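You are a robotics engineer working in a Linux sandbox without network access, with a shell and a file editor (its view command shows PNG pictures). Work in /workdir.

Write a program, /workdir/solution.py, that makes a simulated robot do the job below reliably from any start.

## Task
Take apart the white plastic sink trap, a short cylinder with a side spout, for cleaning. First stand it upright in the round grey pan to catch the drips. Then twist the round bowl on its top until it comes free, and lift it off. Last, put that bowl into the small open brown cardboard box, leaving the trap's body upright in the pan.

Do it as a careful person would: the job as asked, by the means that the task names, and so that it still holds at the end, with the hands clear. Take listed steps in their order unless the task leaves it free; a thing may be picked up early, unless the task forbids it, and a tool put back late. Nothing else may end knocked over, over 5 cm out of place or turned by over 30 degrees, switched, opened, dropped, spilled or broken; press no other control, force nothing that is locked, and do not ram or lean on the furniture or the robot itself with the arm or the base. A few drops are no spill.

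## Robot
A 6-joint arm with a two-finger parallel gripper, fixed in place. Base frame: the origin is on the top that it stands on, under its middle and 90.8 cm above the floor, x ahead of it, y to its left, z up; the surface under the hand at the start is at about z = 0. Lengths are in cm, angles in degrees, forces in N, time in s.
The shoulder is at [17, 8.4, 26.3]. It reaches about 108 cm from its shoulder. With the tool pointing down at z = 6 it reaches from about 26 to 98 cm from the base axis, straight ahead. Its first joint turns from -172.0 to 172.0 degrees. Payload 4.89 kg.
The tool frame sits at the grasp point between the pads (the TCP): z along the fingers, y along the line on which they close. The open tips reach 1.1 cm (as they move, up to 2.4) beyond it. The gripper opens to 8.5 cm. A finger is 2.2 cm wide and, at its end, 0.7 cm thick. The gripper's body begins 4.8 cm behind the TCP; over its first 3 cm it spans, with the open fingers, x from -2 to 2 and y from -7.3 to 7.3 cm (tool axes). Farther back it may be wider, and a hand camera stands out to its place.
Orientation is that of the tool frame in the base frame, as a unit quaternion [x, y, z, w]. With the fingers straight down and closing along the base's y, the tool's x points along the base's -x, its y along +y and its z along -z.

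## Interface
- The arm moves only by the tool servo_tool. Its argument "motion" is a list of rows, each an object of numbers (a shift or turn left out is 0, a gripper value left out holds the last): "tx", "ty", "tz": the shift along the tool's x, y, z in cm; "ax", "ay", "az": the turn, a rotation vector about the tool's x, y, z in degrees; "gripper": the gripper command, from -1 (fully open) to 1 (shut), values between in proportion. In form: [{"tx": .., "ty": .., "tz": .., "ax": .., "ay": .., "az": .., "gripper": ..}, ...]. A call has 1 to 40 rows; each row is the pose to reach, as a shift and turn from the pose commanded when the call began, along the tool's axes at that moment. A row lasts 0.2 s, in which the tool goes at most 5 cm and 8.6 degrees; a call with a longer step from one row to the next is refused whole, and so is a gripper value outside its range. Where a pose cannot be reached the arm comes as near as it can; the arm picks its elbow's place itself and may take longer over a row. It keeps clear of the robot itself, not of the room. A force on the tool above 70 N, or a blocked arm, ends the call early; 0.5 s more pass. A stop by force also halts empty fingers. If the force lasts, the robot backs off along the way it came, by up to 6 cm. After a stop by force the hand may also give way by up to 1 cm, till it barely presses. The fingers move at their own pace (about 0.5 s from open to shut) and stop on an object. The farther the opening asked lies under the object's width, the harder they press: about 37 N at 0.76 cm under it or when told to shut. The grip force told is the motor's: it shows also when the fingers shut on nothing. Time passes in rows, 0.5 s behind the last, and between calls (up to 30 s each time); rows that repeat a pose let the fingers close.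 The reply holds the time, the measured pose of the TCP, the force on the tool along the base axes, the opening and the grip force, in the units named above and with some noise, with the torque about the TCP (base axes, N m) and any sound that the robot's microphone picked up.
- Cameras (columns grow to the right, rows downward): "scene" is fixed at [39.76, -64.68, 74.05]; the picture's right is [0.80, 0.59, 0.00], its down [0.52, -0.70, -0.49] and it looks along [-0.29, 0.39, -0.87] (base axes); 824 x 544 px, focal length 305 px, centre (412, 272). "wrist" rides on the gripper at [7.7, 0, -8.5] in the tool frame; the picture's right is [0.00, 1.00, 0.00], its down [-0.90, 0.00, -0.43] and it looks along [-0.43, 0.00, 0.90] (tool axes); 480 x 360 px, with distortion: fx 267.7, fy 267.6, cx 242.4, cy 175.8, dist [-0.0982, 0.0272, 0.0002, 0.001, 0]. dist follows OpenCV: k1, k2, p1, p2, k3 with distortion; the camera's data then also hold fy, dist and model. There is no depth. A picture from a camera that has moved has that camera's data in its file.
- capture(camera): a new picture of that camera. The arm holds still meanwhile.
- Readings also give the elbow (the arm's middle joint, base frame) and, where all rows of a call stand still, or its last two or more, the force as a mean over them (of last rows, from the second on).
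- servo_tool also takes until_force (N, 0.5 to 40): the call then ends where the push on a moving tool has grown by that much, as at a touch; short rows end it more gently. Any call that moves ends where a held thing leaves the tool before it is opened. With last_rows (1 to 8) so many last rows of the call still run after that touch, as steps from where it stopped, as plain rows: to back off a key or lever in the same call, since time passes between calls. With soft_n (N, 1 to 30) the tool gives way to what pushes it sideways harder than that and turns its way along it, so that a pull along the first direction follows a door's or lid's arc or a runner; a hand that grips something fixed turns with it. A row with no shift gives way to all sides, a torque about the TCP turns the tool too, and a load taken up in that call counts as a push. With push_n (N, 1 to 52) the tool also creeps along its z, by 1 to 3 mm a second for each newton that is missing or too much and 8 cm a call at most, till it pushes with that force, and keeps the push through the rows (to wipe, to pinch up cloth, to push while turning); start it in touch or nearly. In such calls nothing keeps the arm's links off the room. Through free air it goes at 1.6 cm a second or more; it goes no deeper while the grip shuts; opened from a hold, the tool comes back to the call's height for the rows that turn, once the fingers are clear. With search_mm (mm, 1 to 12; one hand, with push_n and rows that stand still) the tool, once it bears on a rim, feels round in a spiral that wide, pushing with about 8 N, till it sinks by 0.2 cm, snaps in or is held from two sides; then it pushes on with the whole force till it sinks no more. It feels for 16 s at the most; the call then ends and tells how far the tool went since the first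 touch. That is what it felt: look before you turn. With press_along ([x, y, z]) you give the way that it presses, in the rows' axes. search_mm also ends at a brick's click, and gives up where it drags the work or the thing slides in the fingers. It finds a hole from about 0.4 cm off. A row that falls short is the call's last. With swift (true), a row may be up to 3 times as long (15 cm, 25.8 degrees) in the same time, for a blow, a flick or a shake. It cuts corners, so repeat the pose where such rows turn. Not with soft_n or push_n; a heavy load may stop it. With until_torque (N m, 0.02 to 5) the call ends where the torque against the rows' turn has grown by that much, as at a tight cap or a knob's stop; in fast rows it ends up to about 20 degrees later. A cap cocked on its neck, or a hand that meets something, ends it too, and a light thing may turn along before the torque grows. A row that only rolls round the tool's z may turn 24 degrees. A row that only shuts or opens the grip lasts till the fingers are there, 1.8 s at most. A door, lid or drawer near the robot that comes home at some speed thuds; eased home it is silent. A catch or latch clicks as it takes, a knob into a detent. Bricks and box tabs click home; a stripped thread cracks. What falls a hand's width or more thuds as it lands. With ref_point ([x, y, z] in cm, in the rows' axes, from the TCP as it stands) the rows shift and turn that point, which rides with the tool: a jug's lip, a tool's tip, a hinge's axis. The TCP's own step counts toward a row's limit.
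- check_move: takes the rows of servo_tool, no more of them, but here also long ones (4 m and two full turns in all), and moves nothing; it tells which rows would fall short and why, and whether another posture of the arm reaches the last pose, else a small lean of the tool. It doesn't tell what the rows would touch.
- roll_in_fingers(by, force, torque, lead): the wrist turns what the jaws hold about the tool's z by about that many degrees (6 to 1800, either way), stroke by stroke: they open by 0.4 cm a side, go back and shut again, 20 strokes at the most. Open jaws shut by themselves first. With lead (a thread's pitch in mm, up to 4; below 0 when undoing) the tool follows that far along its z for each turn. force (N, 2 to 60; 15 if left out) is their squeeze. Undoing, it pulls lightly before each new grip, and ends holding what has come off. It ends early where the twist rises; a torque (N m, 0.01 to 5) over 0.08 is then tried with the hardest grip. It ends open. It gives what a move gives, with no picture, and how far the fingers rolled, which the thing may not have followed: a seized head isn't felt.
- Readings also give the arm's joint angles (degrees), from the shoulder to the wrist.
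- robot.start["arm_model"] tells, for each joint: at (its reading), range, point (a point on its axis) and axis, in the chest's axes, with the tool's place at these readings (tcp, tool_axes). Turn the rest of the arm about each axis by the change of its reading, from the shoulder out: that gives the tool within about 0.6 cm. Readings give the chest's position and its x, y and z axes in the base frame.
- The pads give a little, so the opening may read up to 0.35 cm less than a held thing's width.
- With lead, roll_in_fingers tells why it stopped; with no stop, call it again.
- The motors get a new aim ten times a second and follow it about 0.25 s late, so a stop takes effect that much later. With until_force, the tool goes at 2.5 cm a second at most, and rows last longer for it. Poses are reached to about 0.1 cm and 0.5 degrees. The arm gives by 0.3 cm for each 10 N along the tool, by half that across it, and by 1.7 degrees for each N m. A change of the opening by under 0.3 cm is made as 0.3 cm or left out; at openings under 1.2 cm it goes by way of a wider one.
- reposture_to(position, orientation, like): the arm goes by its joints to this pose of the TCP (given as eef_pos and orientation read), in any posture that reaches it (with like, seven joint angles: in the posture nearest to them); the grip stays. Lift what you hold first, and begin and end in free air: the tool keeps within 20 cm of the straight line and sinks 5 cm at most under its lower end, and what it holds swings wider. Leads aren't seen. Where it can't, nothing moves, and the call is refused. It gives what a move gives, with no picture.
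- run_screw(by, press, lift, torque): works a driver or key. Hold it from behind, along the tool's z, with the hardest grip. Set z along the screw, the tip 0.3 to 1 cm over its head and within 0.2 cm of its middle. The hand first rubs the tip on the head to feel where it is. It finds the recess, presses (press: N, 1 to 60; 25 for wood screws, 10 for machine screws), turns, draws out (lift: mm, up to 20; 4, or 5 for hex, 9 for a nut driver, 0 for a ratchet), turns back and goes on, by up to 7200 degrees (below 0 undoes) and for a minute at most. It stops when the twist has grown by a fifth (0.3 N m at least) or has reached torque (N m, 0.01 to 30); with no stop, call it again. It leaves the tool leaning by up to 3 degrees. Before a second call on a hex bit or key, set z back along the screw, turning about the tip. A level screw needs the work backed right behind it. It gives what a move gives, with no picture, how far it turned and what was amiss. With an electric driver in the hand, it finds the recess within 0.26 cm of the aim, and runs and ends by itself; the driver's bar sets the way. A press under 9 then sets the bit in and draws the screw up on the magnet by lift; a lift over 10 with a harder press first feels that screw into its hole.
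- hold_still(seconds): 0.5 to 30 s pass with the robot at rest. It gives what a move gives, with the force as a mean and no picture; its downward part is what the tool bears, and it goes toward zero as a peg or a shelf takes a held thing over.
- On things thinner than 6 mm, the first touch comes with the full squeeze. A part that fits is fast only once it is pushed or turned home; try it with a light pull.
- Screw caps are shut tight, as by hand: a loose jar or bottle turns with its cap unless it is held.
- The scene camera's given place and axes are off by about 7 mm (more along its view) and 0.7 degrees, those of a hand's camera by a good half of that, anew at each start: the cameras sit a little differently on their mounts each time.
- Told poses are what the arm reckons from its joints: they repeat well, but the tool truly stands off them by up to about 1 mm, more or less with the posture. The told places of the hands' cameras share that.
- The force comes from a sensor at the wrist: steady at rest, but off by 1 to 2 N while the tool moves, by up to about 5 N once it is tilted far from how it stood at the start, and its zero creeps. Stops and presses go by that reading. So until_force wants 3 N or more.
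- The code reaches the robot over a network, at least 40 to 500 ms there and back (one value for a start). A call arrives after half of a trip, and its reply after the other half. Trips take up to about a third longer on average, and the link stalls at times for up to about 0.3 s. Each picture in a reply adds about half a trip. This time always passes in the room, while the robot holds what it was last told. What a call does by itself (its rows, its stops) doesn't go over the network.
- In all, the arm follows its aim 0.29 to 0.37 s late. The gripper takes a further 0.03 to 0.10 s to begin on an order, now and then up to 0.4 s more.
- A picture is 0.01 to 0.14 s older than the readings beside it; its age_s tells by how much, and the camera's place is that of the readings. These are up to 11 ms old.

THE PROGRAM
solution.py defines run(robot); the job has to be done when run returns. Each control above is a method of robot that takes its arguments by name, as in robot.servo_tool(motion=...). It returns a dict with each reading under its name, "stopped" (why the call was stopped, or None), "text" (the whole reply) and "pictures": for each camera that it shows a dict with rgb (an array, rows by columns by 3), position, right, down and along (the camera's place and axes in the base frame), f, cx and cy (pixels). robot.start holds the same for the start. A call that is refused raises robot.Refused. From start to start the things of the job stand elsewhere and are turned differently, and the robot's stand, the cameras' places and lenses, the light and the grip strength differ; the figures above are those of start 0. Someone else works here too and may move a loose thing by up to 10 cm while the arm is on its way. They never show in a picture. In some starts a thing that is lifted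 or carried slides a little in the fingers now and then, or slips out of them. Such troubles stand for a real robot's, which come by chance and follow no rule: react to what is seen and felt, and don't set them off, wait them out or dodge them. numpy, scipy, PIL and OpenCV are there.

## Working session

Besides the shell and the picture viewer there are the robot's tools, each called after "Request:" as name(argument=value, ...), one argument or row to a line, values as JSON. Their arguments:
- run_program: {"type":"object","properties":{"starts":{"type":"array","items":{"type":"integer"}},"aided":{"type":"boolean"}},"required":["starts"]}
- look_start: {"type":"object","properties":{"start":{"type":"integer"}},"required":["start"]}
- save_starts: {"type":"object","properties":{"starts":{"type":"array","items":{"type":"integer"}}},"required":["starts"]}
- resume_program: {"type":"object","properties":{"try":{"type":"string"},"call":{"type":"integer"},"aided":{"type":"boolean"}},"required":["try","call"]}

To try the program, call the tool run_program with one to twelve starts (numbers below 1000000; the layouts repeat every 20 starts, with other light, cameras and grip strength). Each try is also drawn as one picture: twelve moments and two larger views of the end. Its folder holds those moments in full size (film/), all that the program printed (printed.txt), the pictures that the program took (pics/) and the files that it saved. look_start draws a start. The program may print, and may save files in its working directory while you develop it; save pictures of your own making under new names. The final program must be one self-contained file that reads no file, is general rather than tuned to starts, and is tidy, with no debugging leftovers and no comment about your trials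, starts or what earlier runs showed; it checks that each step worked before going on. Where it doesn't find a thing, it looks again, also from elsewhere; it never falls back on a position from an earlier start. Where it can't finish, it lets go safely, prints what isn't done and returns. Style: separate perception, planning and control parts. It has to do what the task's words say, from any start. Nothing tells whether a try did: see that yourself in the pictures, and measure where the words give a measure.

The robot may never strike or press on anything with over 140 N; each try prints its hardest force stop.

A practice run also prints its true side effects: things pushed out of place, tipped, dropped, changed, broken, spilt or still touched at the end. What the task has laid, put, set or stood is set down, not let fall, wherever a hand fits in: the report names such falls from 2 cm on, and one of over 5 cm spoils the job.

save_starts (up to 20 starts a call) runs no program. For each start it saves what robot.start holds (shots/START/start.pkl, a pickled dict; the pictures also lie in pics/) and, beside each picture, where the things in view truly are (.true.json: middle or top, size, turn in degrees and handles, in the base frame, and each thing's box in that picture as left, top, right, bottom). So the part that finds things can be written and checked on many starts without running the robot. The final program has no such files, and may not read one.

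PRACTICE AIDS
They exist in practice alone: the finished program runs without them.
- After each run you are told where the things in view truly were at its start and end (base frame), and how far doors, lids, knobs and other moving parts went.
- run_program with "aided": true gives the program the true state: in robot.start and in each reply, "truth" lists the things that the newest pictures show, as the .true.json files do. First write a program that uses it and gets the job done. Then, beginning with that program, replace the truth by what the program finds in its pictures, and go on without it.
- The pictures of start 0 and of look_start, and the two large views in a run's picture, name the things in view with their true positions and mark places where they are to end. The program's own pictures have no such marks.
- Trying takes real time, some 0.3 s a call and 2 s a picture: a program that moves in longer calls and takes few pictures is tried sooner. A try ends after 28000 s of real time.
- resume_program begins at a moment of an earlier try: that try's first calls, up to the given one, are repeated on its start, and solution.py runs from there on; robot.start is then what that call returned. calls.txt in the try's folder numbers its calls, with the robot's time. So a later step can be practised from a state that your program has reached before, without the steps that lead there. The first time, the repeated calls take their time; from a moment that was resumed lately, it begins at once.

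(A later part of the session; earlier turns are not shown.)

```bash
cd /workdir; cat src/p4_*.py src/p5_*.py
```

```text
# ---- Searching a picture ----------------------------------------------------------------

WORK_RANGE = (25.0, 102.0)       # distances from the base at which things are looked for
WORK_SECTOR = 75.0               # and how far to either side of straight ahead
TILE, GRID = 8.0, 0.8

Seed = namedtuple("Seed", "pose mount_change", defaults=[0.0])
Region = namedtuple("Region", "middle radius")
EVERYWHERE = Region(np.zeros(3), WORK_RANGE[1])


def region_around(places, margin):
    middle = at_height(np.mean(places, axis=0), 0.0)
    return Region(middle, max(apart(place, middle) for place in places) + margin)


def is_white(inside, around, bench):
    chroma = np.linalg.norm(inside[..., 1:] - bench[1:], axis=-1)
    return ramp(inside[..., 0] / (around[..., 0] + 1.0), 1.0, 1.2) * ramp(chroma, 18.0, 11.0)


def is_pale(inside, around, bench):
    """White, though it may be in its own shadow."""
    return is_white(inside, 0.6 * around, bench)


def is_steel_grey(inside, around, bench):
    chroma = np.linalg.norm(inside[..., 1:] - bench[1:], axis=-1)
    return (ramp(around[..., 2] - inside[..., 2], -3.0, 0.0) * ramp(chroma, 16.0, 11.0)
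            * ramp(inside[..., 0] / (around[..., 0] + 1.0), 0.45, 0.65))


def is_brown(inside, around, bench):
    return (ramp((inside - bench) @ WARMTH, 1.0, 4.0)
            * ramp(inside[..., 0] / (around[..., 0] + 1.0), 1.1, 0.9))


def standing(step, z=0.0):
    return [Pose(z * UP, yawed(yaw)) for yaw in np.arange(0.0, 360.0, step)]


def lying(span, rolls):
    """Ways for a round thing to lie on its side, rolled about its own axis by these angles."""
    return [Pose(BOWL_RADIUS * UP, Rotation.from_euler("ZYZ", [yaw, 90, roll], degrees=True).as_matrix())
            for yaw in np.arange(0.0, span, 15.0) for roll in rolls]


class Sought(namedtuple("Sought", "name shape stances freedoms colour heart core clear trust body",
                        defaults=[None])):
    """What to look for.

    The stances are lists of likely poses, each list at one height. The colour test compares a disc
    of radius core, at height heart on the thing's axis, with a ring of radius clear around it.
    A close view is believed from the score trust on. For the loose bowl, body tells where the
    trap's body stands, which looks much like it.
    """

    def heart_at(self, pose):
        return pose.out(self.heart * UP)

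    def credit(self, pose):
        """How far a match with this pose counts. Nothing is sunk in the table.

        The loose bowl is high up on the body's neck, or else low down and beside it. When it lies,
        its outline is so plain that the corner of any white sheet resembles it.
        """
        if pose.out(self.shape.corners)[:, 2].min() < -1.0:
            return 0.0
        if self.body is None:
            return 1.0
        heart = self.heart_at(pose)
        if heart[2] > NECK_HEIGHT:
            return float(apart(heart, self.body) < 2.0)
        if apart(heart, self.body) < NECK_RADIUS + BOWL_HEIGHT / 2 - 0.5:
            return 0.0
        return 0.75 if abs(pose.tilt - 90.0) < 30.0 else 1.0


A_PAN = Sought("pan", PAN, [standing(360.0)], SLIDING, is_steel_grey, PAN_HEIGHT, 6.8, 12.0, 0.5)
A_BOX = Sought("box", BOX, [standing(7.5)], ON_TABLE, is_brown, BOX_RIM, 4.6, 14.0, 0.4)
SPOUTED = [standing(15.0), lying(360.0, (-125, -77, 77, 125))]
A_TRAP = Sought("trap", TRAP, SPOUTED, FREE, is_white, 7.7, 2.4, 9.0, 0.6)
A_BODY = Sought("body", BODY, SPOUTED, FREE, is_white, 5.0, 2.0, 9.0, 0.6)
A_BOWL = Sought("bowl", BOWL, [standing(360.0), standing(360.0, BOWL_SEAT + PAN_FLOOR), lying(180.0, (0,))],
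                FREE, is_pale, BOWL_HEIGHT / 2, 2.2, 7.0, 0.43)


def colour_score(sought, view, hearts):
    """How well the colours at and around these points suit what is sought."""
    colours = []
    for pattern in (np.r_[ring(sought.core, 0.0, 14), ring(sought.core / 2, 0.0, 7)],
                    ring(sought.clear, -hearts[0, 2] / 2, 16)):
        pixels = view.project(hearts[:, None] + pattern)
        seen = sample(view.open, pixels) > 0.5
        ranked = np.sort(np.where(seen[..., None], sample(view.lab, pixels), 1e3), axis=1)
        colours.append(ranked[np.arange(len(hearts)), seen.sum(1) // 2])
    return sought.colour(*colours, view.bench)


def appraise(sought, pose, views):
    """How well the views confirm the pose. The poorest counts half, and one will do for the colour."""
    edges = sorted(edge_score(sought.shape, pose, view) for view in views)
    colour = max(colour_score(sought, view, sought.heart_at(pose)[None])[0] for view in views)
    return sought.credit(pose) * colour * np.average(edges, weights=[0.5] + [1.0] * (len(views) - 1))


def tiles_in_sight(view, around, radius):
    rungs = np.arange(-np.ceil(radius / TILE), np.ceil(radius / TILE) + 1) * TILE
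    offsets = block(rungs, rungs, [0.0])
    tiles = offsets[np.linalg.norm(offsets, axis=1) < radius + TILE / 2] + around
    distance = np.linalg.norm(tiles[:, :2], axis=1)
    spots = view.project(tiles) / view.open.shape[::-1]
    return tiles[(distance > WORK_RANGE[0]) & (distance < WORK_RANGE[1])
                 & (np.abs(heading_of(tiles.T)) < WORK_SECTOR)
                 & np.all((spots > -0.2) & (spots < 1.2), axis=1)]


def rough_matches(sought, stances, view, around, radius):
    """The best place for each stance in each tile of the surface, by edge directions alone."""
    steps = np.arange(-TILE / 2, TILE / 2, GRID)
    shifts = block(steps, steps, [0.0])
    last = np.array(view.open.shape[::-1]) - 1
    for tile in tiles_in_sight(view, around + sought.heart_at(stances[0])[2] * UP, radius):
        colour = colour_score(sought, view, tile + shifts)
        likely, colour = shifts[colour > 0.4], colour[colour > 0.4]
        if not len(likely):
            continue
        slack = int(np.clip(round(0.55 * GRID * view.scale_at(tile)), 1, 8))
        maps = view.edge_maps(sought.shape.outline_only, slack)
        for stance in stances:
            pose = Pose(tile - stance.axes[:, 2] * sought.heart, stance.axes)
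            points, _, normals, shares = view.trace(sought.shape, pose)
            picked = np.searchsorted(np.cumsum(shares), np.linspace(0.005, 0.995, 64))
            turn = np.arctan2(normals[picked, 1], normals[picked, 0]) / (2 * np.pi)
            spots = view.project(pose.out(points[picked]) + likely[:, None])
            u, v = np.moveaxis(np.clip(spots.round().astype(int), 0, last), -1, 0)
            seen = view.open[v, u]
            found = maps[np.round(turn * len(maps)).astype(int) % len(maps), v, u] * seen
            scores = colour * found.sum(1) / np.maximum(seen.sum(1), 64 * LEAST_SEEN)
            yield Match(scores.max(), Pose(pose.origin + likely[scores.argmax()], pose.axes))


def alike(one, other, gap, angle):
    """Whether two poses differ by no more than that in place and in turn."""
    return (apart(one.origin, other.origin) <= gap
            and np.trace(one.axes.T @ other.axes) >= 1 + 2 * np.cos(np.radians(angle)))


def distinct(matches, count, gap, angle):
    """The best matches that differ from each other in place or in turn."""
    kept = []
    for match in sorted(matches, key=lambda m: -m.score):
        if len(kept) < count and not any(alike(match.pose, other.pose, gap, angle) for other in kept):
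            kept.append(match)
    return kept


def refine(sought, seed, view):
    """Fit a pose to one view, which tells its place and turn but hardly its height and tilt."""
    freedoms = [k for k in sought.freedoms if k in ON_TABLE]
    pose = fit([Sighting(sought.shape, seed, freedoms, [view])])[0]
    return Match(appraise(sought, pose, [view]), pose)


def search(sought, view, around, radius):
    """Plausible matches for the sought thing on the level surface around a point, best first."""
    rough = [match for stances in sought.stances
             for match in distinct(rough_matches(sought, stances, view, around, radius), 10, 2.0, 25.0)]
    view.maps.clear()
    matches = distinct([refine(sought, match.pose, view) for match in rough], 5, 4.0, 40.0)
    return [match for match in matches if match.score > 0.6 * sought.trust]


def likely_places(sought, view, region):
    return [sought.heart_at(match.pose) for match in distinct(search(sought, view, *region), 3, 6.0, 180.0)]


def find_again(sought, pose, view):
    """The best match within about a centimetre of a known pose."""
    freedoms = [k for k in sought.freedoms if k in SHIFTING]
    seeds = [Pose(pose.origin + shift, pose.axes) for shift in np.r_[[np.zeros(3)], ring(0.7, 0.0, 6)]]
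    poses = [fit([Sighting(sought.shape, seed, freedoms, [view])])[0] for seed in seeds]
    return max((Match(edge_score(sought.shape, found, view) * (abs(found.origin[2] - pose.origin[2]) < 1.5),
                      Pose(at_height(found.origin, pose.origin[2]), pose.axes)) for found in poses),
               key=lambda match: match.score)


def find_slide(shape, pose, view):
    """How far a held thing is clearly seen to have slid down from its pose."""
    seeds = [Pose(pose.origin - slide * UP, pose.axes) for slide in np.arange(0.0, LONGEST_SLIDE, 0.5)]
    poses = [fit([Sighting(shape, seed, SHIFTING, [view])])[0] for seed in seeds]
    score, slide = max((edge_score(shape, found, view), pose.origin[2] - found.origin[2]) for found in poses)
    return max(slide, 0.0) if score > 0.55 else 0.0


def reconcile(sought, pose, views, found):
    """A seed near the pose, with the change of the mount that makes the views' own matches meet."""
    seen = [(view, sought.heart_at(match.pose)) for view, matches in zip(views, found)
            for match in [match for match in matches if alike(match.pose, pose, 4.0, 20.0)][:1]]

    def misses(change):
        heart = sought.heart_at(pose) + at_height(change[6:], 0.0)
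        pixels = [view.project(heart, change[:6]) - view.project(own) for view, own in seen]
        return np.r_[np.ravel(pixels), change[:6] / MOUNT_ERROR]

    change = least_squares(misses, np.zeros(8)).x
    return Seed(Pose(pose.origin + at_height(change[6:], 0.0), pose.axes), change[:6])


def seeds_from(sought, views, found):
    """Where to start a fit to all the views, given the matches found in each of them."""
    poses = [match.pose for match in distinct(sum(found, []), 5, 1.5, 12.0)]
    return [reconcile(sought, pose, views, found) for pose in poses[:2]] + [Seed(pose) for pose in poses]


class Layout:
    """Where the things were last seen from several sides. These views also calibrate the camera."""

    def __init__(self):
        self.mount = np.zeros(6)
        self.sightings = {}

    def __getitem__(self, sought):
        return self.sightings[sought.name].pose

    def enter(self, sought, views, seeds):
        """Fit each seed to all the views, and keep the best if it is convincing."""
        before = self.mount.copy()
        best_score, best = sought.trust, None
        for seed in seeds:
            self.mount += seed.mount_change
            trial = {**self.sightings, sought.name: Sighting(sought.shape, seed.pose, sought.freedoms, views)}
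            poses = fit(list(trial.values()), (8, 8, 6, 6, 4, 3, 2, 2), self.mount)
            trial = {name: trial[name]._replace(pose=pose) for name, pose in zip(trial, poses)}
            score = appraise(sought, trial[sought.name].pose, views)
            if score > best_score:
                best_score, best = score, (trial, self.mount.copy())
            self.mount[:] = before
        if best is not None:
            self.sightings, self.mount[:] = best
        return best is not None


# ======================================================================================
# Planning
# ======================================================================================

FINGERS_DOWN = np.diag([-1.0, 1.0, -1.0])
ROLL_RANGE = 168.0               # how far the heading may lie from the arm's swing
VIEW_RANGE = (42.0, 88.0)        # distances from the base at which the hand can face any way
DEEP_GRIP, SHALLOW_GRIP = 2.65, 1.1      # depths of the TCP under a thing's top
APPROACH = 9.0                   # length of the straight way to and from a grip
SPOUT_ROOM = 2.05                # the trap's axis stands this far from the pan's middle
SPOUT_SKEW = 25.0                # and its spout this far round toward the wall that is to stop it
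BOX_SPOT = np.array([-0.42, 0.0, 0.0])   # the middle of the gap beside the box's flap
AMPLE_GAP = 2.0
HARDEST_PUSH = 50.0
UPRIGHT, FALLEN = 8.0, 40.0      # tilts up to which a thing stands, and from which it lies
RAISING_LEAN = 45.0
TURNING_HEIGHT = BOX_TOP + 11.0  # here the trap clears the box whichever way it is turned

# Points on the open hand's outside, in the tool's frame.
HAND = np.vstack([block((-1.1, 0.0, 1.1), (-5.1, -4.3, 4.3, 5.1), np.arange(-2.0, 1.5, 0.8)),
                  block((-1.5, 0.0, 1.5), (-6.4, -5.5, 5.5, 6.4), (-4.2, -3.4, -2.6)),
                  block((-2.0, 0.0, 2.0), np.linspace(-7.3, 7.3, 15), (-7.8, -6.3, -4.8)),
                  block((5.0, 7.5, 10.0), (-2.5, 0.0, 2.5), (-10.0, -7.5))])


class Aim(namedtuple("Aim", "point heading lean")):
    """A pose of the tool: its camera looks toward the heading, and its fingers lean that way."""

    @property
    def pose(self):
        turn = Rotation.from_euler("ZY", [self.heading, -self.lean], degrees=True)
        return Pose(self.point, turn.as_matrix() @ FINGERS_DOWN)

    def at(self, z):
        return self._replace(point=at_height(self.point, z))

    def backed(self, distance):
        return self._replace(point=self.pose.out(-distance * UP))

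    def blended(self, other, share):
        return Aim(*(mine + share * (theirs - mine) for mine, theirs in zip(self, other)))


def swing(point):
    """The first joint's angle when the hand is over the point."""
    x, y = point[0] - 6.0, point[1]
    return np.degrees(np.arctan2(y, x) - np.arcsin(min(13.4 / np.hypot(x, y), 1.0)))


def wound(point, heading):
    """The nearest heading that the wrist can take over the point."""
    return swing(point) + np.clip(wrap(heading - swing(point)), -ROLL_RANGE, ROLL_RANGE)


def reach_below(load):
    """How far the fingers or their load may hang under the TCP."""
    if load is None:
        return 2.4
    return np.max(load.pose.out(load.shape.corners)[:, 2]) + SLIDE_ALLOWANCE


def travel_height(load):
    """The TCP's height at which everything on the table is cleared."""
    return BOX_TOP + 1.0 + reach_below(load)


def detour(start, goal):
    """Stops that bend a long way outward, where a straight line would pass too near the base."""
    azimuths = [heading_of(aim.point) for aim in (start, goal)]
    if np.ptp(azimuths) < 60.0:
        return []
    reach = np.mean([np.linalg.norm(aim.point[:2]) for aim in (start, goal)])
    middle = start.blended(goal, 0.5)
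    middle = middle._replace(point=at_height(reach * toward(np.mean(azimuths)), middle.point[2]))
    return detour(start, middle) + [middle] + detour(middle, goal)


def clearance(points, obstacles):
    return min([AMPLE_GAP] + [thing.shape.gap(thing.pose.into(points)) for thing in obstacles])


def viewpoint(target, turn, load):
    """From where the hand's camera sees the target clear of the fingers and their load."""
    heading = swing(target) + turn
    point = target + (-1.8 if load is None else 5.0) * toward(heading)
    point = np.clip(np.linalg.norm(point[:2]), *VIEW_RANGE) * toward(heading_of(point))
    height = target[2] + (17.0 if turn else 22.0)
    return Aim(at_height(point, max(height, travel_height(load))), heading, 0.0)


def overviews(region):
    """High places from which the hand's camera takes in the region."""
    azimuths = heading_of(region.middle) + 0.44 * region.radius * np.array([0.0, -1.0, 1.0])
    return [Aim(55.0 * toward(azimuth) + 42.0 * UP, azimuth, -10.0) for azimuth in azimuths]


def flat_headings(trap):
    """Headings at which the jaws lie on two flats of the shut trap's bowl."""
    return trap.yaw + 360.0 / BOWL_FLATS * np.arange(BOWL_FLATS)


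def roomiest(aims, favourite, obstacles):
    """Of these grips, one that leaves the hand room and whose heading is near the favourite."""
    aims = [aim._replace(heading=wound(aim.point, aim.heading)) for aim in aims]
    return max(aims, key=lambda aim: clearance(aim.pose.out(HAND), obstacles)
               - 0.002 * abs(aim.heading - favourite))


def grip_on_end(point, pose, headings, favourite, obstacles):
    """A grip along a round thing's axis; on an upright one, with one of these headings."""
    if pose.tilt < UPRIGHT:
        return roomiest([Aim(point, heading, 0.0) for heading in headings], favourite, obstacles)
    return roomiest([Aim(point, pose.bearing, -pose.tilt), Aim(point, pose.bearing + 180.0, pose.tilt)],
                    swing(point), obstacles)


def grip_on_side(point, pose, obstacles):
    """A grip from straight above, across a lying round thing."""
    return roomiest([Aim(point + 0.4 * UP, pose.bearing + turn, 0.0) for turn in (0.0, 180.0)],
                    swing(point), obstacles)


def plan_station(trap, pan):
    """Where and which way a fallen trap is laid for raising: where it first stood, foot to the pan.

    It lies across the arm's reach, so that the hand leans sideways and the wrist stays high.
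    """
    ways = swing(trap.origin) + np.array([-90.0, 90.0])
    return Aim(at_height(trap.origin, 0.0), min(ways, key=lambda way: toward(way) @ pan.origin), 0.0)


def plan_trap_grip(sought, pose, station, obstacles):
    """A grip on the top of the trap or of its body; on one laid at the station, a grip to raise it."""
    top = np.max(sought.shape.corners[:, 2])
    if pose.tilt < FALLEN:
        point = pose.out((top - (DEEP_GRIP if sought is A_TRAP else 0.8)) * UP)
        return grip_on_end(point, pose, flat_headings(pose), wound(point, pose.yaw), obstacles)
    point = pose.out((top - (DEEP_GRIP if sought is A_TRAP else 0.7)) * UP)
    if (abs(pose.tilt - 90.0) < UPRIGHT and apart(point, station.point) < 7.0
            and abs(wrap(pose.bearing - station.heading)) < 30.0):
        return Aim(point, wound(point, pose.bearing), -RAISING_LEAN)
    return grip_on_side(point, pose, obstacles)


def plan_bowl_grip(bowl, favourite, obstacles):
    """A grip across the bowl that is shallow enough to enter the box."""
    middle = bowl.out(BOWL_HEIGHT / 2 * UP)
    bowl = Pose(middle, bowl.axes if bowl.tilt < 90.0 else bowl.axes * [1.0, -1.0, -1.0])
    if bowl.tilt > FALLEN:
        return grip_on_side(middle, bowl, obstacles)
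    end = bowl.out((BOWL_HEIGHT / 2 - SHALLOW_GRIP) * UP)
    return grip_on_end(end, bowl, np.arange(0.0, 360.0, 10.0), wound(end, favourite), obstacles)


def slant(load):
    """The tool's lean at which its load is upright."""
    return np.degrees(np.arctan2(-load.pose.axes[0, 2], -load.pose.axes[2, 2]))


def resting(load, spot, heading, lean):
    """Where the tool is when its load rests on that spot."""
    aim = Aim(np.zeros(3), wound(spot, heading), lean)
    held = aim.pose.carrying(load.pose).out(load.shape.corners)
    return aim._replace(point=spot - at_height(held.mean(0), held[:, 2].min()))


def plan_station_spot(load, station):
    """Stand a slanted load at the station if the hand can lean that far, else lay it there."""
    lean = slant(load)
    if abs(lean) < RAISING_LEAN + UPRIGHT:
        return resting(load, station.point, station.heading + 180.0 * (lean > 0), lean)
    return resting(load, station.point, station.heading + 180.0 * (lean < 0), lean - 90.0 * np.sign(lean))


def plan_pan_spot(load, heading, pan, box):
    """Where the tool is when its load stands in the pan, with room to twist it beside the box."""
    options = []
    for turn in np.arange(-ROLL_RANGE, ROLL_RANGE + 1.0, 6.0):
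        aim = Aim(np.zeros(3), swing(pan.origin) + turn, slant(load))
        held = aim.pose.carrying(load.pose)
        foot = at_height(pan.origin, PAN_FLOOR) - SPOUT_ROOM * toward(held.yaw - SPOUT_SKEW)
        aim = aim._replace(point=foot - held.origin)
        swept = np.r_[aim.pose.out(HAND), foot + ring(7.5, 12.0, 48)]
        options.append((clearance(swept, [Thing(BOX, box)]) - 0.002 * abs(aim.heading - heading), aim))
    return max(options, key=lambda option: option[0])[1]


def height_over_pan(load):
    return PAN_HEIGHT + 0.8 + reach_below(load)


def carry_height(start, goal, load, box):
    """The goal's own height, unless the box is in the way or the load has to be tipped."""
    points = np.r_[HAND, load.pose.out(load.shape.corners) + SLIDE_ALLOWANCE * UP]
    way = [start.at(goal.point[2]).blended(goal, share).pose.out(points) for share in np.linspace(0, 1, 20)]
    if abs(start.lean - goal.lean) < 10.0 and clearance(np.vstack(way), [Thing(BOX, box)]) > 1.0:
        return goal.point[2]
    return travel_height(load)


def plan_box_spot(load, box):
    """Where the tool is when the bowl is on the box's floor, with the fingers along the box."""
    return resting(load, box.out(BOX_SPOT), box.yaw, 0.0)


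def hard_push(grip_force, failures):
    """As much push as jaws of this strength bear, and more each time that it was too little."""
    return float(min(max(1.5 * grip_force, 30.0) + 8.0 * failures, HARDEST_PUSH))


def seated_bowl(place):
    """The bowl's pose on a trap that stands in the pan at this place."""
    return Pose(at_height(place, PAN_FLOOR + BOWL_SEAT), np.eye(3))


def stands_in(pan, pose):
    return pose.tilt < 6.0 and apart(pose.origin, pan.origin) < 3.4 and pose.origin[2] < PAN_FLOOR + 0.8


def lies_in(box, bowl):
    x, y, z = np.abs(box.into(bowl.out(BOWL_HEIGHT / 2 * UP)))
    return x < BOX_HALF_WIDTH - 1.5 and y < BOX_HALF_LENGTH - 1.5 and z < BOX_RIM - 2.5
```

```bash
cd /workdir; cat dev/trace.py dev/fault.py; cat /tmp/k.py /tmp/x.py; ls runs | tail -30; grep -h "search \[body" runs/024*/log.txt runs/032*/log.txt | grep "3.00" | cut -c1-260
```

```text
# ---- development tracer ----
import functools as _ft
_LOG = []
_ARM = []
def _fmt(x):
    if isinstance(x, Sought): return x.name
    if isinstance(x, Match): return f"M{x.score:.2f}@{_fmt(x.pose)}"
    if isinstance(x, Pose): return f"({x.origin[0]:.2f},{x.origin[1]:.2f},{x.origin[2]:.2f} y{x.yaw:.0f} t{x.tilt:.0f})"
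    if isinstance(x, Aim): return f"A({x.point[0]:.2f},{x.point[1]:.2f},{x.point[2]:.2f} h{x.heading:.0f} l{x.lean:.0f})"
    if isinstance(x, (float, np.floating)): return f"{x:.2f}"
    if isinstance(x, np.ndarray): return str(x.round(1).tolist())
    if isinstance(x, (list, tuple)): return '[' + ' '.join(filter(None, map(_fmt, x))) + ']'
    if isinstance(x, (bool, int, str, np.bool_)) or x is None: return str(x)
    return ''
def _state():
    r = _ARM[0].reading
    return f"{_fmt(_ARM[0].aim)} F{r['force']} Tz{r['ft_torque'][2]} w{r['grip_width']} g{r['finger_force']}"
def _wrap(owner, name, args=True, state=False, extra=None):
    f = owner[name] if isinstance(owner, dict) else getattr(owner, name)
    @_ft.wraps(f)
    def g(*a, **k):
        try: out = f(*a, **k)
        except Exception as e:
            _LOG.append(f"{_ARM[0].reading['time']:.0f} {name} RAISED {e!r} {_state()} {_ARM[0].reading.get('stopped')}"); raise
        _LOG.append(f"{_ARM[0].reading['time']:.0f} {name} {_fmt(a) if args else ''} -> {_fmt(out)} {_state() if state else ''} {extra(*a) if extra else ''}")
        return out
    if isinstance(owner, dict): owner[name] = g
    else: setattr(owner, name, g)
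_init = Arm.__init__
def _arm_init(self, robot): _init(self, robot); _ARM[:] = [self]
Arm.__init__ = _arm_init
for _n in ('search', 'find_again', 'find_slide'): _wrap(globals(), _n)
for _n in ('grip', 'lower', 'twist', 'stop_pressing', 'put_back'): _wrap(Arm, _n, state=True)
_wrap(Layout, 'enter', args=False, extra=lambda s, so, v, seeds: f"{so.name} {_fmt(s[so]) if so.name in s.sightings else ''} {_fmt([appraise(so, s[so], v)]) if so.name in s.sightings else ''} mount {s.mount.round(2)}")
for _n in ('survey', 'stand_trap', 'free_bowl', 'box_bowl', 'leave_body'): _wrap(Job, _n, args=False, state=True)
_NPIC = [0]
_wv = Lookout.wrist_view
def _wrist_view(self, **k):
    v = _wv(self, **k); _NPIC[0] += 1; _LOG.append(f"   pic {_NPIC[0]} {_fmt(self.arm.aim)}"); return v
Lookout.wrist_view = _wrist_view
_run = run
def run(robot):
    _LOG.clear(); _NPIC[0] = 0
    try: _run(robot)
    finally: open('log.txt', 'w').write('\n'.join(_LOG) + '\n')


# ---- development fault injection ----
_F = {}
_send = Arm.send
def _faulty_send(self, rows, **options):
    f = _F.get('drop')
    if f and self.load is not None and self.load.shape is f['shape'] and 'push_n' not in options and 'gripper' not in rows[0] and f['armed']():
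        steps = np.linalg.norm(np.diff([[0, 0, 0]] + [[r.get(k, 0) for k in ('tx', 'ty', 'tz')] for r in rows], axis=0), axis=1)
        cum = np.cumsum(steps)
        if cum[-1] >= f['after']:
            k = int(np.searchsorted(cum, f['after']))
            rows = [dict(r) for r in rows[:k + 2]]
            for r in rows[k:]: r['gripper'] = -1.0
            del _F['drop']
            self.load = None
            self.reading = self.robot.servo_tool(motion=rows)
            self.reading = self.robot.hold_still(seconds=1.0)
            print('INJECTED drop at', self.pose.origin.round(1))
            raise Mishap("the load slipped out of the fingers")
        f['after'] -= cum[-1]
    return _send(self, rows, **options)
Arm.send = _faulty_send

def _stale(job, sought, rng):
    s = job.layout.sightings[sought.name]
    d = rng.uniform(3, 10) * toward(rng.uniform(0, 360))
    job.layout.sightings[sought.name] = s._replace(pose=Pose(s.pose.origin + d, s.pose.axes), views=[])
    if sought.name in job.expected: job.expected[sought.name] = job.layout[sought]
    print('INJECTED stale', sought.name, d.round(1))

def _tip(job, rng):
    arm, layout = job.arm, job.layout
    pose = job.expected.pop('trap')
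    head = pose.yaw + rng.choice([0, 1, 2, 3, 4, 5, 6, 7, 8, 9, 10, 11, 12, 13]) * 360 / 14
    job.expected['trap'] = pose
    job.take(A_TRAP, lambda p: roomiest([Aim(p.out(7.35 * UP), head, 0.0)], 0, []))
    arm.move(arm.aim.at(11.0))
    shift = np.array([-6.0, 6.0, 0.0]) if pose.origin[1] < -20 else np.array([-8.0, 0.0, 0.0])
    lean = -35.0 if np.cos(np.radians(arm.aim.heading - pose.yaw)) > 0 else 35.0
    arm.move(arm.aim._replace(point=arm.pose.origin + shift, lean=1.3 * lean))
    arm.glide(arm.aim.at(4.0), step=0.5, until_force=4)
    arm.load = None
    arm.set_opening(8.5)
    arm.move(arm.aim.backed(9), within=2)
    print('INJECTED tip', round(head - pose.yaw))

_survey = Job.survey
def _faulty_survey(job):
    _survey(job)
    rng = np.random.default_rng(int(np.asarray(job.robot.start['pictures']['scene']['rgb']).sum()))
    _F.clear()
    kind = FAULTS[rng.integers(len(FAULTS))]
    if 'stale' in kind:
        for s in (A_TRAP, A_PAN, A_BOX): _stale(job, s, rng)
    if 'droptrap' in kind: _F['drop'] = dict(shape=TRAP, after=rng.uniform(4, 22), armed=lambda: True)
    if 'dropbowl' in kind: _F['drop'] = dict(shape=BOWL, after=rng.uniform(*BOWL_SPAN), armed=lambda: job.turn_left <= 1.0)
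    if 'tip' in kind: _tip(job, rng)
    if 'short' in kind: job.turn_left = 60.0
Job.survey = _faulty_survey
BOWL_SPAN = (3, 45)
FAULTS=['stale dropbowl']


_grip0 = Arm.grip
def _shallow(self, aim, shape, pose, width):
    up = 3.2 * UP if shape is TRAP else 0 * UP
    _grip0(self, aim._replace(point=aim.point + up), shape, Pose(pose.origin + up, pose.axes), width)
Arm.grip = _shallow
021_start311
022_start307
023_start307
023_start8
024_start312
024_start313
024_start314
024_start315
024_start316
024_start317
024_start318
024_start319
024_start327
024_start339
024_start347
024_start359
025_start114
025_start225
025_start301
025_start306
025_start312
025_start347
026_start114
027_start114
028_start114
029_start347
030_start312
031_start225
032_start1
032_start7
255 search [body [86.9, -25.2, 0.4] 3.00] -> [M0.90@(86.97,-25.22,0.40 y-13 t0) M0.55@(86.90,-25.20,0.40 y180 t0) M0.55@(86.90,-25.20,0.40 y135 t0) M0.53@(86.90,-25.20,0.40 y90 t0) M0.47@(86.29,-28.50,3.81 y-10 t90)]  
169 search [body [68.9, -39.0, 0.4] 3.00] -> [M0.70@(68.95,-39.12,0.40 y-27 t0) M0.68@(68.95,-39.12,0.40 y18 t0) M0.68@(68.96,-39.12,0.40 y-72 t0) M0.39@(64.92,-42.66,3.81 y-52 t90) M0.37@(65.93,-43.49,3.81 y137 t90)]  
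180 search [body [68.5, -38.8, 0.4] 3.00] -> [M0.89@(68.51,-38.73,0.40 y17 t0) M0.87@(68.51,-38.73,0.40 y-28 t0) M0.86@(68.51,-38.73,0.40 y62 t0) M0.62@(68.52,-38.70,0.40 y-79 t0) M0.49@(66.72,-34.09,3.81 y24 t90)]  
174 search [body [68.2, -39.1, 0.4] 3.00] -> [M0.91@(68.19,-39.15,0.40 y-46 t0) M0.80@(68.19,-39.15,0.40 y-106 t0) M0.64@(68.19,-39.14,0.40 y21 t0) M0.46@(64.28,-41.31,3.81 y-67 t90) M0.41@(68.18,-39.13,0.40 y146 t0)]  
172 search [body [67.9, -39.0, 0.4] 3.00] -> [M0.90@(67.73,-38.97,0.40 y-6 t0) M0.90@(67.74,-38.98,0.40 y47 t0) M0.88@(67.74,-38.98,0.40 y92 t0) M0.49@(67.76,-38.99,0.40 y151 t0) M0.48@(67.78,-38.96,0.40 y-152 t0)]  
189 search [body [67.8, -38.8, 0.4] 3.00] -> [M0.92@(67.93,-38.81,0.40 y-16 t0) M0.54@(66.86,-41.66,3.81 y-18 t90) M0.54@(67.94,-38.81,0.40 y150 t0) M0.52@(67.94,-38.81,0.40 y105 t0) M0.45@(68.72,-35.63,3.81 y-16 t90)]  
171 search [body [68.3, -39.3, 0.4] 3.00] -> [M0.83@(68.35,-39.29,0.40 y-16 t0) M0.79@(68.35,-39.29,0.40 y-76 t0) M0.51@(68.37,-39.29,0.40 y-141 t0) M0.48@(71.99,-43.43,3.81 y43 t90) M0.48@(64.32,-40.79,3.81 y-74 t90)]  
189 search [body [75.7, 21.0, 0.4] 3.00] -> [M0.91@(75.67,21.00,0.40 y77 t0) M0.90@(75.65,20.99,0.40 y14 t0) M0.62@(75.64,21.01,0.40 y-34 t0) M0.60@(75.67,21.00,0.40 y138 t0) M0.46@(75.64,20.96,0.40 y-116 t0)]  
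172 search [body [75.8, 21.2, 0.4] 3.00] -> [M0.90@(75.69,21.21,0.40 y14 t0) M0.87@(75.73,21.22,0.40 y73 t0) M0.85@(75.73,21.22,0.40 y118 t0) M0.50@(75.32,24.84,3.81 y1 t90) M0.47@(70.59,20.45,3.81 y87 t90)]  
182 search [body [75.8, 21.1, 0.4] 3.00] -> [M0.91@(75.84,21.10,0.40 y72 t0) M0.71@(75.84,21.10,0.40 y12 t0) M0.66@(75.83,21.10,0.40 y132 t0) M0.60@(75.81,21.11,0.40 y-35 t0) M0.43@(70.63,20.93,3.81 y81 t90)]  
174 search [body [76.0, 21.2, 0.4] 3.00] -> [M0.91@(76.02,21.18,0.40 y75 t0) M0.89@(76.00,21.18,0.40 y12 t0) M0.59@(76.02,21.18,0.40 y135 t0) M0.57@(76.00,21.19,0.40 y-32 t0) M0.50@(76.00,21.15,0.40 y-123 t0)]  
162 search [body [70.1, -39.0, 0.4] 3.00] -> [M0.47@(72.04,-34.18,3.81 y158 t90) M0.44@(69.32,-39.23,0.40 y-78 t0) M0.37@(73.46,-38.41,3.81 y-74 t90) M0.36@(65.77,-41.55,3.81 y-58 t90)]  
159 search [body [75.9, 20.8, 0.4] 3.00] -> [M0.89@(76.00,20.65,0.40 y16 t0) M0.83@(76.04,20.67,0.40 y123 t0) M0.83@(76.04,20.67,0.40 y78 t0) M0.54@(75.49,24.19,3.81 y3 t90) M0.54@(76.02,20.69,0.40 y-33 t0)]  
```

```bash
cd /workdir; ls runs/032_start1; cat runs/032_start1/printed.txt; grep -v "pic " runs/032_start1/log.txt | cut -c1-230 | sed -n 14,110p
```

```text
calls.txt
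film.png
log.txt
printed.txt
solution.py
Mishap: the body came up with the bowl.
Stopped: the bowl does not come loose. Not done: twist the bowl free and lift it off; put the bowl in the box; make sure that the body is upright in the pan.
45 search [trap [56.7, -56.5, 0.0] 14.00] -> [M0.93@(56.63,-56.48,0.00 y-45 t0) M0.66@(56.61,-56.48,0.00 y-138 t0) M0.59@(56.61,-56.47,0.00 y169 t0) M0.57@(56.61,-56.48,0.00 y115 t0) M0.53@(56.63,-56.47,0.00 y43 t0)]  
45 enter  -> True  trap (56.65,-56.46,-0.00 y-45 t0) [0.96] mount [-0.22  0.01  0.91  0.16 -0.32 -0.06]
45 survey  -> None A(58.00,-55.30,24.68 h-138 l0) F[0.0, 0.2, -0.2] Tz0.0 w8.51 g0.0 
50 find_again [trap (56.65,-56.46,-0.00 y-45 t0)] -> M0.91@(56.65,-56.54,-0.00 y-45 t0)  
55 grip [A(56.64,-56.55,10.55 h-45 l0) (56.65,-56.54,3.20 y-45 t0) 6.82] -> None A(56.69,-56.59,10.66 h-45 l-0) F[-0.5, 0.4, 2.6] Tz0.0 w6.8 g28.8 
57 find_slide [(56.61,-56.52,7.38 y-45 t0)] -> 3.39  
61 find_again [pan (69.35,-40.92,0.00 y0 t0)] -> M0.72@(69.39,-40.99,0.00 y0 t0)  
66 lower [A(70.45,-39.25,11.25 h-97 l-0)] -> None A(70.44,-39.33,11.07 h-97 l-0) F[0.4, 0.1, 0.1] Tz-0.01 w6.8 g28.4 
71 search [trap [70.4, -39.3, 0.0] 14.00] -> [M0.81@(70.30,-39.35,0.00 y-97 t0) M0.53@(70.31,-39.36,0.00 y95 t0) M0.52@(70.34,-39.48,0.00 y149 t0) M0.51@(70.29,-39.36,0.00 y2 t0)]  
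75 search [trap [70.3, -39.4, 0.0] 14.00] -> [M0.89@(70.59,-39.29,0.00 y-98 t0) M0.71@(70.60,-39.28,0.00 y-33 t0) M0.62@(70.66,-39.25,0.00 y-167 t0) M0.60@(70.58,-39.30,0.00 y25 t0) M0.59@(70.59,-39.27,0.00 y131 t0)]  
80 search [trap [70.6, -39.3, 0.0] 14.00] -> [M0.86@(70.54,-39.15,0.00 y-97 t0) M0.58@(70.53,-39.06,0.00 y-15 t0) M0.57@(70.54,-39.09,0.00 y47 t0) M0.55@(70.58,-39.08,-0.00 y-166 t0) M0.53@(70.58,-39.09,0.00 y145 t0)]  
80 enter  -> True  trap (70.44,-39.19,0.40 y-97 t0) [0.89] mount [-0.19  0.06  0.9   0.26 -0.37 -0.01]
80 enter  -> True  pan (69.37,-40.88,0.00 y0 t0) [0.77] mount [-0.17 -0.    0.97  0.17 -0.42 -0.09]
80 stand_trap  -> None A(69.23,-40.40,24.70 h38 l-0) F[0.0, -0.5, -0.3] Tz0.01 w8.51 g0.1 
90 find_again [bowl (70.45,-39.20,6.10 y0 t0)] -> M0.88@(70.32,-39.15,6.10 y0 t0)  
96 grip [A(70.32,-39.15,7.95 h-200 l0) (70.32,-39.15,6.10 y0 t0) 6.82] -> None A(70.29,-39.12,7.98 h-200 l0) F[0.4, 0.2, 0.2] Tz0.0 w6.8 g28.7 
99 twist [0.00 8 43.05] -> -0.03 A(70.49,-39.27,7.30 h-200 l-1) F[-7.7, 7.9, 43.3] Tz0.03 w6.83 g28.4 
100 twist [12.00 3 43.05] -> 0.48 A(70.65,-39.56,7.30 h-189 l-1) F[0.6, -0.6, 39.6] Tz-0.48 w6.83 g28.7 
101 twist [12.00 3 43.05] -> 0.38 A(70.65,-39.58,7.31 h-177 l-1) F[-0.6, -0.2, 42.2] Tz-0.38 w6.83 g28.7 
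103 twist [12.00 3 43.05] -> 0.08 A(70.71,-39.55,7.33 h-164 l-1) F[2.5, 5.9, 45.6] Tz-0.08 w6.83 g28.3 
104 twist [12.00 3 43.05] -> 0.08 A(70.74,-39.55,7.33 h-152 l-1) F[-0.9, -3.5, 41.8] Tz-0.08 w6.86 g28.5 
105 twist [0.00 3 14.00] -> 0.06 A(70.55,-39.35,7.34 h-152 l-1) F[2.8, -3.4, 15.4] Tz-0.06 w6.86 g28.2 
107 twist [69.69 6 14.00] -> 0.09 A(70.47,-39.30,7.37 h-82 l-0) F[3.5, -1.2, 16.0] Tz-0.09 w6.86 g29.4 
109 twist [69.69 6 14.00] -> 0.08 A(70.44,-39.17,7.46 h-13 l0) F[3.5, 0.6, 14.6] Tz-0.08 w6.86 g28.0 
111 twist [69.69 6 14.00] -> 0.09 A(70.38,-39.10,7.52 h57 l-0) F[1.2, 1.8, 13.0] Tz-0.09 w6.86 g28.2 
113 twist [69.69 6 14.00] -> 0.06 A(70.34,-39.24,7.56 h127 l-0) F[-2.2, 2.6, 15.4] Tz-0.06 w6.86 g28.6 
114 stop_pressing [] -> None A(70.30,-39.20,7.59 h127 l-0) F[0.6, -0.9, 0.5] Tz0.02 w6.86 g27.9 
128 find_again [bowl (70.30,-39.20,6.10 y0 t0)] -> M0.86@(70.19,-39.15,6.10 y0 t0)  
134 grip [A(70.19,-39.15,7.95 h-200 l0) (70.19,-39.15,6.10 y0 t0) 6.82] -> None A(70.23,-39.11,7.97 h-200 l0) F[0.4, 0.4, 0.0] Tz0.0 w6.93 g28.4 
136 twist [0.00 3 14.00] -> -0.00 A(70.27,-39.15,7.96 h-200 l-0) F[-2.1, 1.5, 14.1] Tz0.0 w6.93 g29.2 
138 twist [73.75 6 14.00] -> 0.07 A(70.30,-39.26,8.02 h-127 l-0) F[0.8, -0.7, 14.8] Tz-0.07 w6.93 g29.0 
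140 twist [73.75 6 14.00] -> 0.08 A(70.39,-39.27,8.05 h-53 l0) F[0.8, 0.2, 14.4] Tz-0.08 w6.93 g28.8 
141 twist [73.75 6 14.00] -> 0.09 A(70.43,-39.19,8.06 h21 l0) F[2.5, 0.4, 14.3] Tz-0.09 w6.93 g29.0 
142 stop_pressing [] -> None A(70.23,-39.11,8.05 h21 l0) F[0.8, -0.9, 1.8] Tz-0.02 w6.93 g28.4 
153 find_again [bowl (70.23,-39.11,6.10 y0 t0)] -> M0.90@(70.05,-39.04,6.10 y0 t0)  
159 grip [A(70.05,-39.04,9.50 h-210 l0) (70.05,-39.04,6.10 y0 t0) 6.82] -> None A(70.08,-39.14,9.57 h-209 l-0) F[0.0, 0.0, 0.0] Tz0.01 w6.93 g28.6 
162 search [body [70.1, -39.0, 0.4] 3.00] -> [M0.47@(72.04,-34.18,3.81 y158 t90) M0.44@(69.32,-39.23,0.40 y-78 t0) M0.37@(73.46,-38.41,3.81 y-74 t90) M0.36@(65.77,-41.55,3.81 y-58 t90)]  
162 free_bowl RAISED Mishap('the body came up with the bowl') A(70.06,-39.12,19.30 h-209 l-0) F[0.2, -0.1, -1.2] Tz-0.01 w6.93 g28.5 None
168 lower [A(70.08,-39.14,9.57 h-209 l-0) 4] -> None A(70.11,-39.19,9.55 h-209 l-0) F[0.5, -0.6, 0.0] Tz0.01 w6.93 g28.4 
171 put_back [] -> None A(70.05,-39.15,18.53 h-209 l-0) F[0.1, -0.3, -1.2] Tz-0.03 w8.51 g0.0 
174 search [trap [70.0, -39.2, 0.0] 14.00] -> [M0.74@(70.09,-39.36,0.00 y-86 t0) M0.55@(70.12,-39.37,-0.00 y-157 t0) M0.50@(70.03,-39.42,0.00 y-26 t0) M0.45@(70.08,-39.52,0.00 y127 t0) M0.43@(69.95,-39.51,0.00 y37 t0)]  
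179 search [trap [70.1, -39.4, 0.0] 14.00] -> [M0.86@(70.39,-39.31,0.00 y-88 t0) M0.67@(70.35,-39.30,0.00 y-29 t0) M0.57@(70.34,-39.37,0.00 y22 t0) M0.52@(70.44,-39.29,-0.00 y-152 t0) M0.52@(70.45,-39.38,0.00 y130 t0)]  
183 search [trap [70.4, -39.3, 0.0] 14.00] -> [M0.73@(70.32,-39.13,0.00 y-87 t0) M0.54@(70.34,-38.92,0.00 y-18 t0) M0.50@(70.32,-39.04,0.00 y45 t0) M0.48@(70.40,-38.91,0.00 y-144 t0) M0.41@(70.38,-38.96,0.00 y154 t0)]  
183 enter  -> True  trap (70.20,-39.16,0.70 y-87 t0) [0.89] mount [-0.2  -0.06  0.96  0.07 -0.36 -0.13]
183 enter  -> True  pan (69.38,-40.87,0.00 y0 t0) [0.76] mount [-0.2  -0.07  0.96  0.08 -0.37 -0.12]
194 find_again [bowl (70.19,-39.16,6.10 y0 t0)] -> M0.88@(70.15,-39.14,6.10 y0 t0)  
200 grip [A(70.15,-39.14,7.95 h-210 l0) (70.15,-39.14,6.10 y0 t0) 6.82] -> None A(70.14,-39.18,8.01 h-210 l-0) F[0.6, 0.0, 0.1] Tz0.0 w6.93 g28.4 
201 twist [0.00 3 14.00] -> 0.01 A(70.18,-39.22,8.00 h-210 l-0) F[0.5, 2.3, 13.5] Tz-0.01 w6.93 g28.4 
203 twist [75.00 6 14.00] -> 0.25 A(70.23,-39.35,7.96 h-135 l0) F[-1.0, -1.1, 12.7] Tz-0.25 w6.93 g28.9 
204 stop_pressing [] -> None A(70.13,-39.26,7.95 h-135 l0) F[0.6, -1.0, 2.2] Tz-0.05 w6.93 g28.7 
210 find_again [bowl (70.13,-39.26,6.10 y0 t0)] -> M0.90@(70.07,-39.10,6.10 y0 t0)  
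216 grip [A(70.07,-39.10,7.95 h-210 l0) (70.07,-39.10,6.10 y0 t0) 6.82] -> None A(70.09,-39.17,7.99 h-210 l-0) F[0.0, 0.6, -0.1] Tz0.0 w6.96 g28.7 
218 twist [0.00 8 50.00] -> 0.03 A(70.27,-39.31,7.50 h-210 l-1) F[-11.6, 6.9, 49.4] Tz-0.03 w7.03 g27.9 
220 twist [12.00 3 50.00] -> 0.74 A(70.40,-39.67,7.47 h-199 l-1) F[-4.4, -2.2, 47.5] Tz-0.74 w7.1 g28.5 
221 twist [12.00 3 50.00] -> 0.88 A(70.56,-39.66,7.42 h-188 l-1) F[-2.2, -2.7, 49.3] Tz-0.88 w7.13 g27.4 
222 twist [12.00 3 50.00] -> 0.77 A(70.52,-39.74,7.40 h-176 l-1) F[0.3, -4.9, 48.6] Tz-0.77 w7.13 g28.4 
224 twist [12.00 3 50.00] -> 0.67 A(70.60,-39.66,7.43 h-163 l-1) F[0.3, 1.8, 52.9] Tz-0.67 w7.13 g28.1 
225 twist [12.00 3 50.00] -> 0.68 A(70.59,-39.77,7.40 h-151 l-1) F[1.6, -6.9, 47.5] Tz-0.68 w7.16 g28.3 
226 twist [12.00 3 50.00] -> 0.90 A(70.63,-39.65,7.40 h-140 l-1) F[2.4, -2.5, 49.9] Tz-0.9 w7.16 g28.3 
228 twist [12.00 3 50.00] -> 0.72 A(70.60,-39.61,7.39 h-127 l-1) F[0.8, 0.2, 50.5] Tz-0.72 w7.16 g27.8 
229 twist [12.00 3 50.00] -> 0.64 A(70.63,-39.64,7.37 h-115 l-0) F[3.8, -4.2, 48.9] Tz-0.64 w7.19 g28.0 
230 twist [12.00 3 50.00] -> 0.60 A(70.66,-39.62,7.36 h-103 l-0) F[5.6, -1.9, 48.8] Tz-0.6 w7.19 g28.0 
232 twist [12.00 3 50.00] -> 0.85 A(70.73,-39.60,7.36 h-91 l0) F[6.6, -2.3, 49.2] Tz-0.85 w7.23 g27.9 
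233 stop_pressing [] -> None A(70.20,-39.18,7.40 h-90 l0) F[1.0, -0.9, 3.1] Tz-0.02 w7.19 g28.2 
240 find_again [bowl (70.20,-39.18,6.10 y0 t0)] -> M0.91@(70.08,-39.01,6.10 y0 t0)  
247 grip [A(70.08,-39.01,7.95 h-210 l0) (70.08,-39.01,6.10 y0 t0) 6.82] -> None A(70.09,-39.00,7.94 h-210 l-0) F[0.4, -0.4, 0.1] Tz0.01 w6.93 g29.3 
249 twist [0.00 8 50.00] -> -0.01 A(70.33,-39.15,7.57 h-210 l-1) F[-7.9, 7.6, 49.1] Tz0.01 w6.96 g29.0 
250 twist [12.00 3 50.00] -> 0.53 A(70.52,-39.43,7.55 h-199 l-1) F[0.7, -0.2, 48.1] Tz-0.53 w6.96 g28.2 
252 twist [12.00 3 50.00] -> 0.52 A(70.63,-39.39,7.58 h-187 l-1) F[3.9, -0.2, 49.0] Tz-0.52 w6.96 g28.9 
253 twist [12.00 3 50.00] -> 0.71 A(70.74,-39.36,7.54 h-175 l-1) F[7.8, 1.2, 48.7] Tz-0.71 w7.0 g28.5 
254 twist [12.00 3 50.00] -> 0.65 A(70.73,-39.34,7.50 h-163 l-1) F[7.3, 3.2, 48.2] Tz-0.65 w7.03 g28.4 
256 twist [12.00 3 50.00] -> 0.84 A(70.64,-39.30,7.50 h-151 l-1) F[3.6, 3.0, 50.6] Tz-0.84 w7.03 g28.4 
257 twist [12.00 3 50.00] -> 0.77 A(70.74,-39.22,7.48 h-139 l-1) F[5.1, 5.0, 50.4] Tz-0.77 w7.1 g28.2 
258 twist [12.00 3 50.00] -> 0.64 A(70.76,-39.18,7.48 h-127 l-1) F[7.0, 3.6, 50.9] Tz-0.64 w7.1 g28.2 
260 twist [12.00 3 50.00] -> 0.84 A(70.62,-39.29,7.49 h-115 l-0) F[2.1, 5.2, 50.7] Tz-0.84 w7.1 g28.6 
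261 twist [12.00 3 50.00] -> 0.70 A(70.68,-39.25,7.47 h-103 l-0) F[2.3, 7.1, 50.6] Tz-0.7 w7.1 g27.9 
262 twist [12.00 3 50.00] -> 0.69 A(70.71,-39.15,7.47 h-91 l-0) F[2.7, 8.0, 50.6] Tz-0.69 w7.13 g27.6 
263 stop_pressing [] -> None A(70.10,-39.00,7.50 h-90 l-0) F[1.5, -0.4, 2.0] Tz0.01 w7.1 g28.2 
270 find_again [bowl (70.10,-39.00,6.10 y0 t0)] -> M0.80@(69.99,-38.83,6.10 y0 t0)  
276 grip [A(69.99,-38.83,7.95 h-210 l0) (69.99,-38.83,6.10 y0 t0) 6.82] -> None A(70.00,-38.86,8.06 h-210 l-0) F[0.1, 0.2, 2.0] Tz0.01 w6.86 g28.7 
278 twist [0.00 8 50.00] -> 0.16 A(70.28,-39.09,7.54 h-210 l-1) F[-5.9, 6.7, 49.2] Tz-0.16 w6.93 g28.2 
280 twist [12.00 3 50.00] -> 0.72 A(70.48,-39.18,7.53 h-199 l-1) F[1.1, 2.0, 49.0] Tz-0.72 w6.96 g28.6 
281 twist [12.00 3 50.00] -> 0.58 A(70.50,-39.02,7.53 h-187 l-1) F[0.7, 5.7, 50.4] Tz-0.58 w6.96 g28.4 
282 twist [12.00 3 50.00] -> 0.77 A(70.45,-39.16,7.49 h-175 l-1) F[0.5, 3.3, 49.5] Tz-0.77 w7.0 g28.5 
284 twist [12.00 3 50.00] -> 0.68 A(70.42,-39.21,7.45 h-163 l-1) F[-1.3, 2.2, 50.0] Tz-0.68 w7.03 g28.4 
285 twist [12.00 3 50.00] -> 0.58 A(70.37,-39.12,7.43 h-151 l-1) F[-1.9, 3.5, 50.7] Tz-0.58 w7.03 g28.7 
286 twist [12.00 3 50.00] -> 0.73 A(70.37,-39.27,7.44 h-139 l-1) F[-1.4, 0.3, 49.4] Tz-0.73 w7.03 g28.0 
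288 twist [12.00 3 50.00] -> 0.61 A(70.35,-39.22,7.43 h-127 l-0) F[-1.9, 1.8, 50.8] Tz-0.61 w7.03 g27.9 
289 twist [12.00 3 50.00] -> 0.54 A(70.29,-39.21,7.43 h-114 l-0) F[-2.1, 1.7, 48.5] Tz-0.54 w7.1 g28.4 
290 twist [12.00 3 50.00] -> 0.73 A(70.38,-39.24,7.41 h-103 l-0) F[-0.3, 0.1, 47.7] Tz-0.73 w7.1 g28.3 
292 twist [12.00 3 50.00] -> 0.57 A(70.35,-39.25,7.40 h-91 l0) F[-1.6, 0.7, 49.7] Tz-0.57 w7.1 g28.5 
293 stop_pressing [] -> None A(70.03,-38.88,7.48 h-90 l0) F[0.3, -1.3, 2.0] Tz-0.03 w7.1 g28.2 
296 free_bowl RAISED Stuck('the bowl does not come loose') A(69.99,-38.87,16.48 h-90 l0) F[0.0, -0.2, -0.9] Tz0.0 w8.51 g0.0 None
```

```bash
cd /workdir; grep -l "came up" runs/*/printed.txt; for f in $(grep -l "came up" runs/*/printed.txt); do echo "== $f"; cat $f | cut -c1-200; done; sed -n 1,200p runs/032_start1/calls.txt | grep -n -i capture | tail -12
```

```text
runs/018_start16/printed.txt
runs/019_start1/printed.txt
runs/019_start8/printed.txt
runs/032_start1/printed.txt
== runs/018_start16/printed.txt
INJECTED drop at [ 68.4 -39.1  18.2]
Mishap: the load slipped out of the fingers.
Mishap: the body came up with the bowl.
Stopped: the bowl does not come loose. Not done: twist the bowl free and lift it off; put the bowl in the box; make sure that the body is upright in the pan.
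== runs/019_start1/printed.txt
INJECTED stale trap [1.3 8.4 0. ]
INJECTED stale pan [-0.4  3.3  0. ]
INJECTED stale box [-0.5  7.   0. ]
INJECTED drop at [ 68.  -39.   17.1]
Mishap: the load slipped out of the fingers.
Mishap: the body came up with the bowl.
Stopped: the bowl does not come loose. Not done: twist the bowl free and lift it off; put the bowl in the box; make sure that the body is upright in the pan.
== runs/019_start8/printed.txt
INJECTED stale trap [-7.6 -1.   0. ]
INJECTED stale pan [2.4 4.4 0. ]
INJECTED stale box [ 5.1 -8.1  0. ]
INJECTED drop at [ 68.2 -38.7  13.8]
Mishap: the load slipped out of the fingers.
Mishap: the body came up with the bowl.
Stopped: the bowl does not come loose. Not done: twist the bowl free and lift it off; put the bowl in the box; make sure that the body is upright in the pan.
== runs/032_start1/printed.txt
Mishap: the body came up with the bowl.
Stopped: the bowl does not come loose. Not done: twist the bowl free and lift it off; put the bowl in the box; make sure that the body is upright in the pan.
36:36 79.6 s capture
39:39 90.1 s capture
58:58 127.9 s capture
70:70 152.9 s capture
74:74 161.8 s capture
80:80 174.5 s capture
82:82 179.0 s capture
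84:84 183.5 s capture
87:87 193.9 s capture
96:96 209.9 s capture
115:115 240.4 s capture
133:133 269.9 s capture
```

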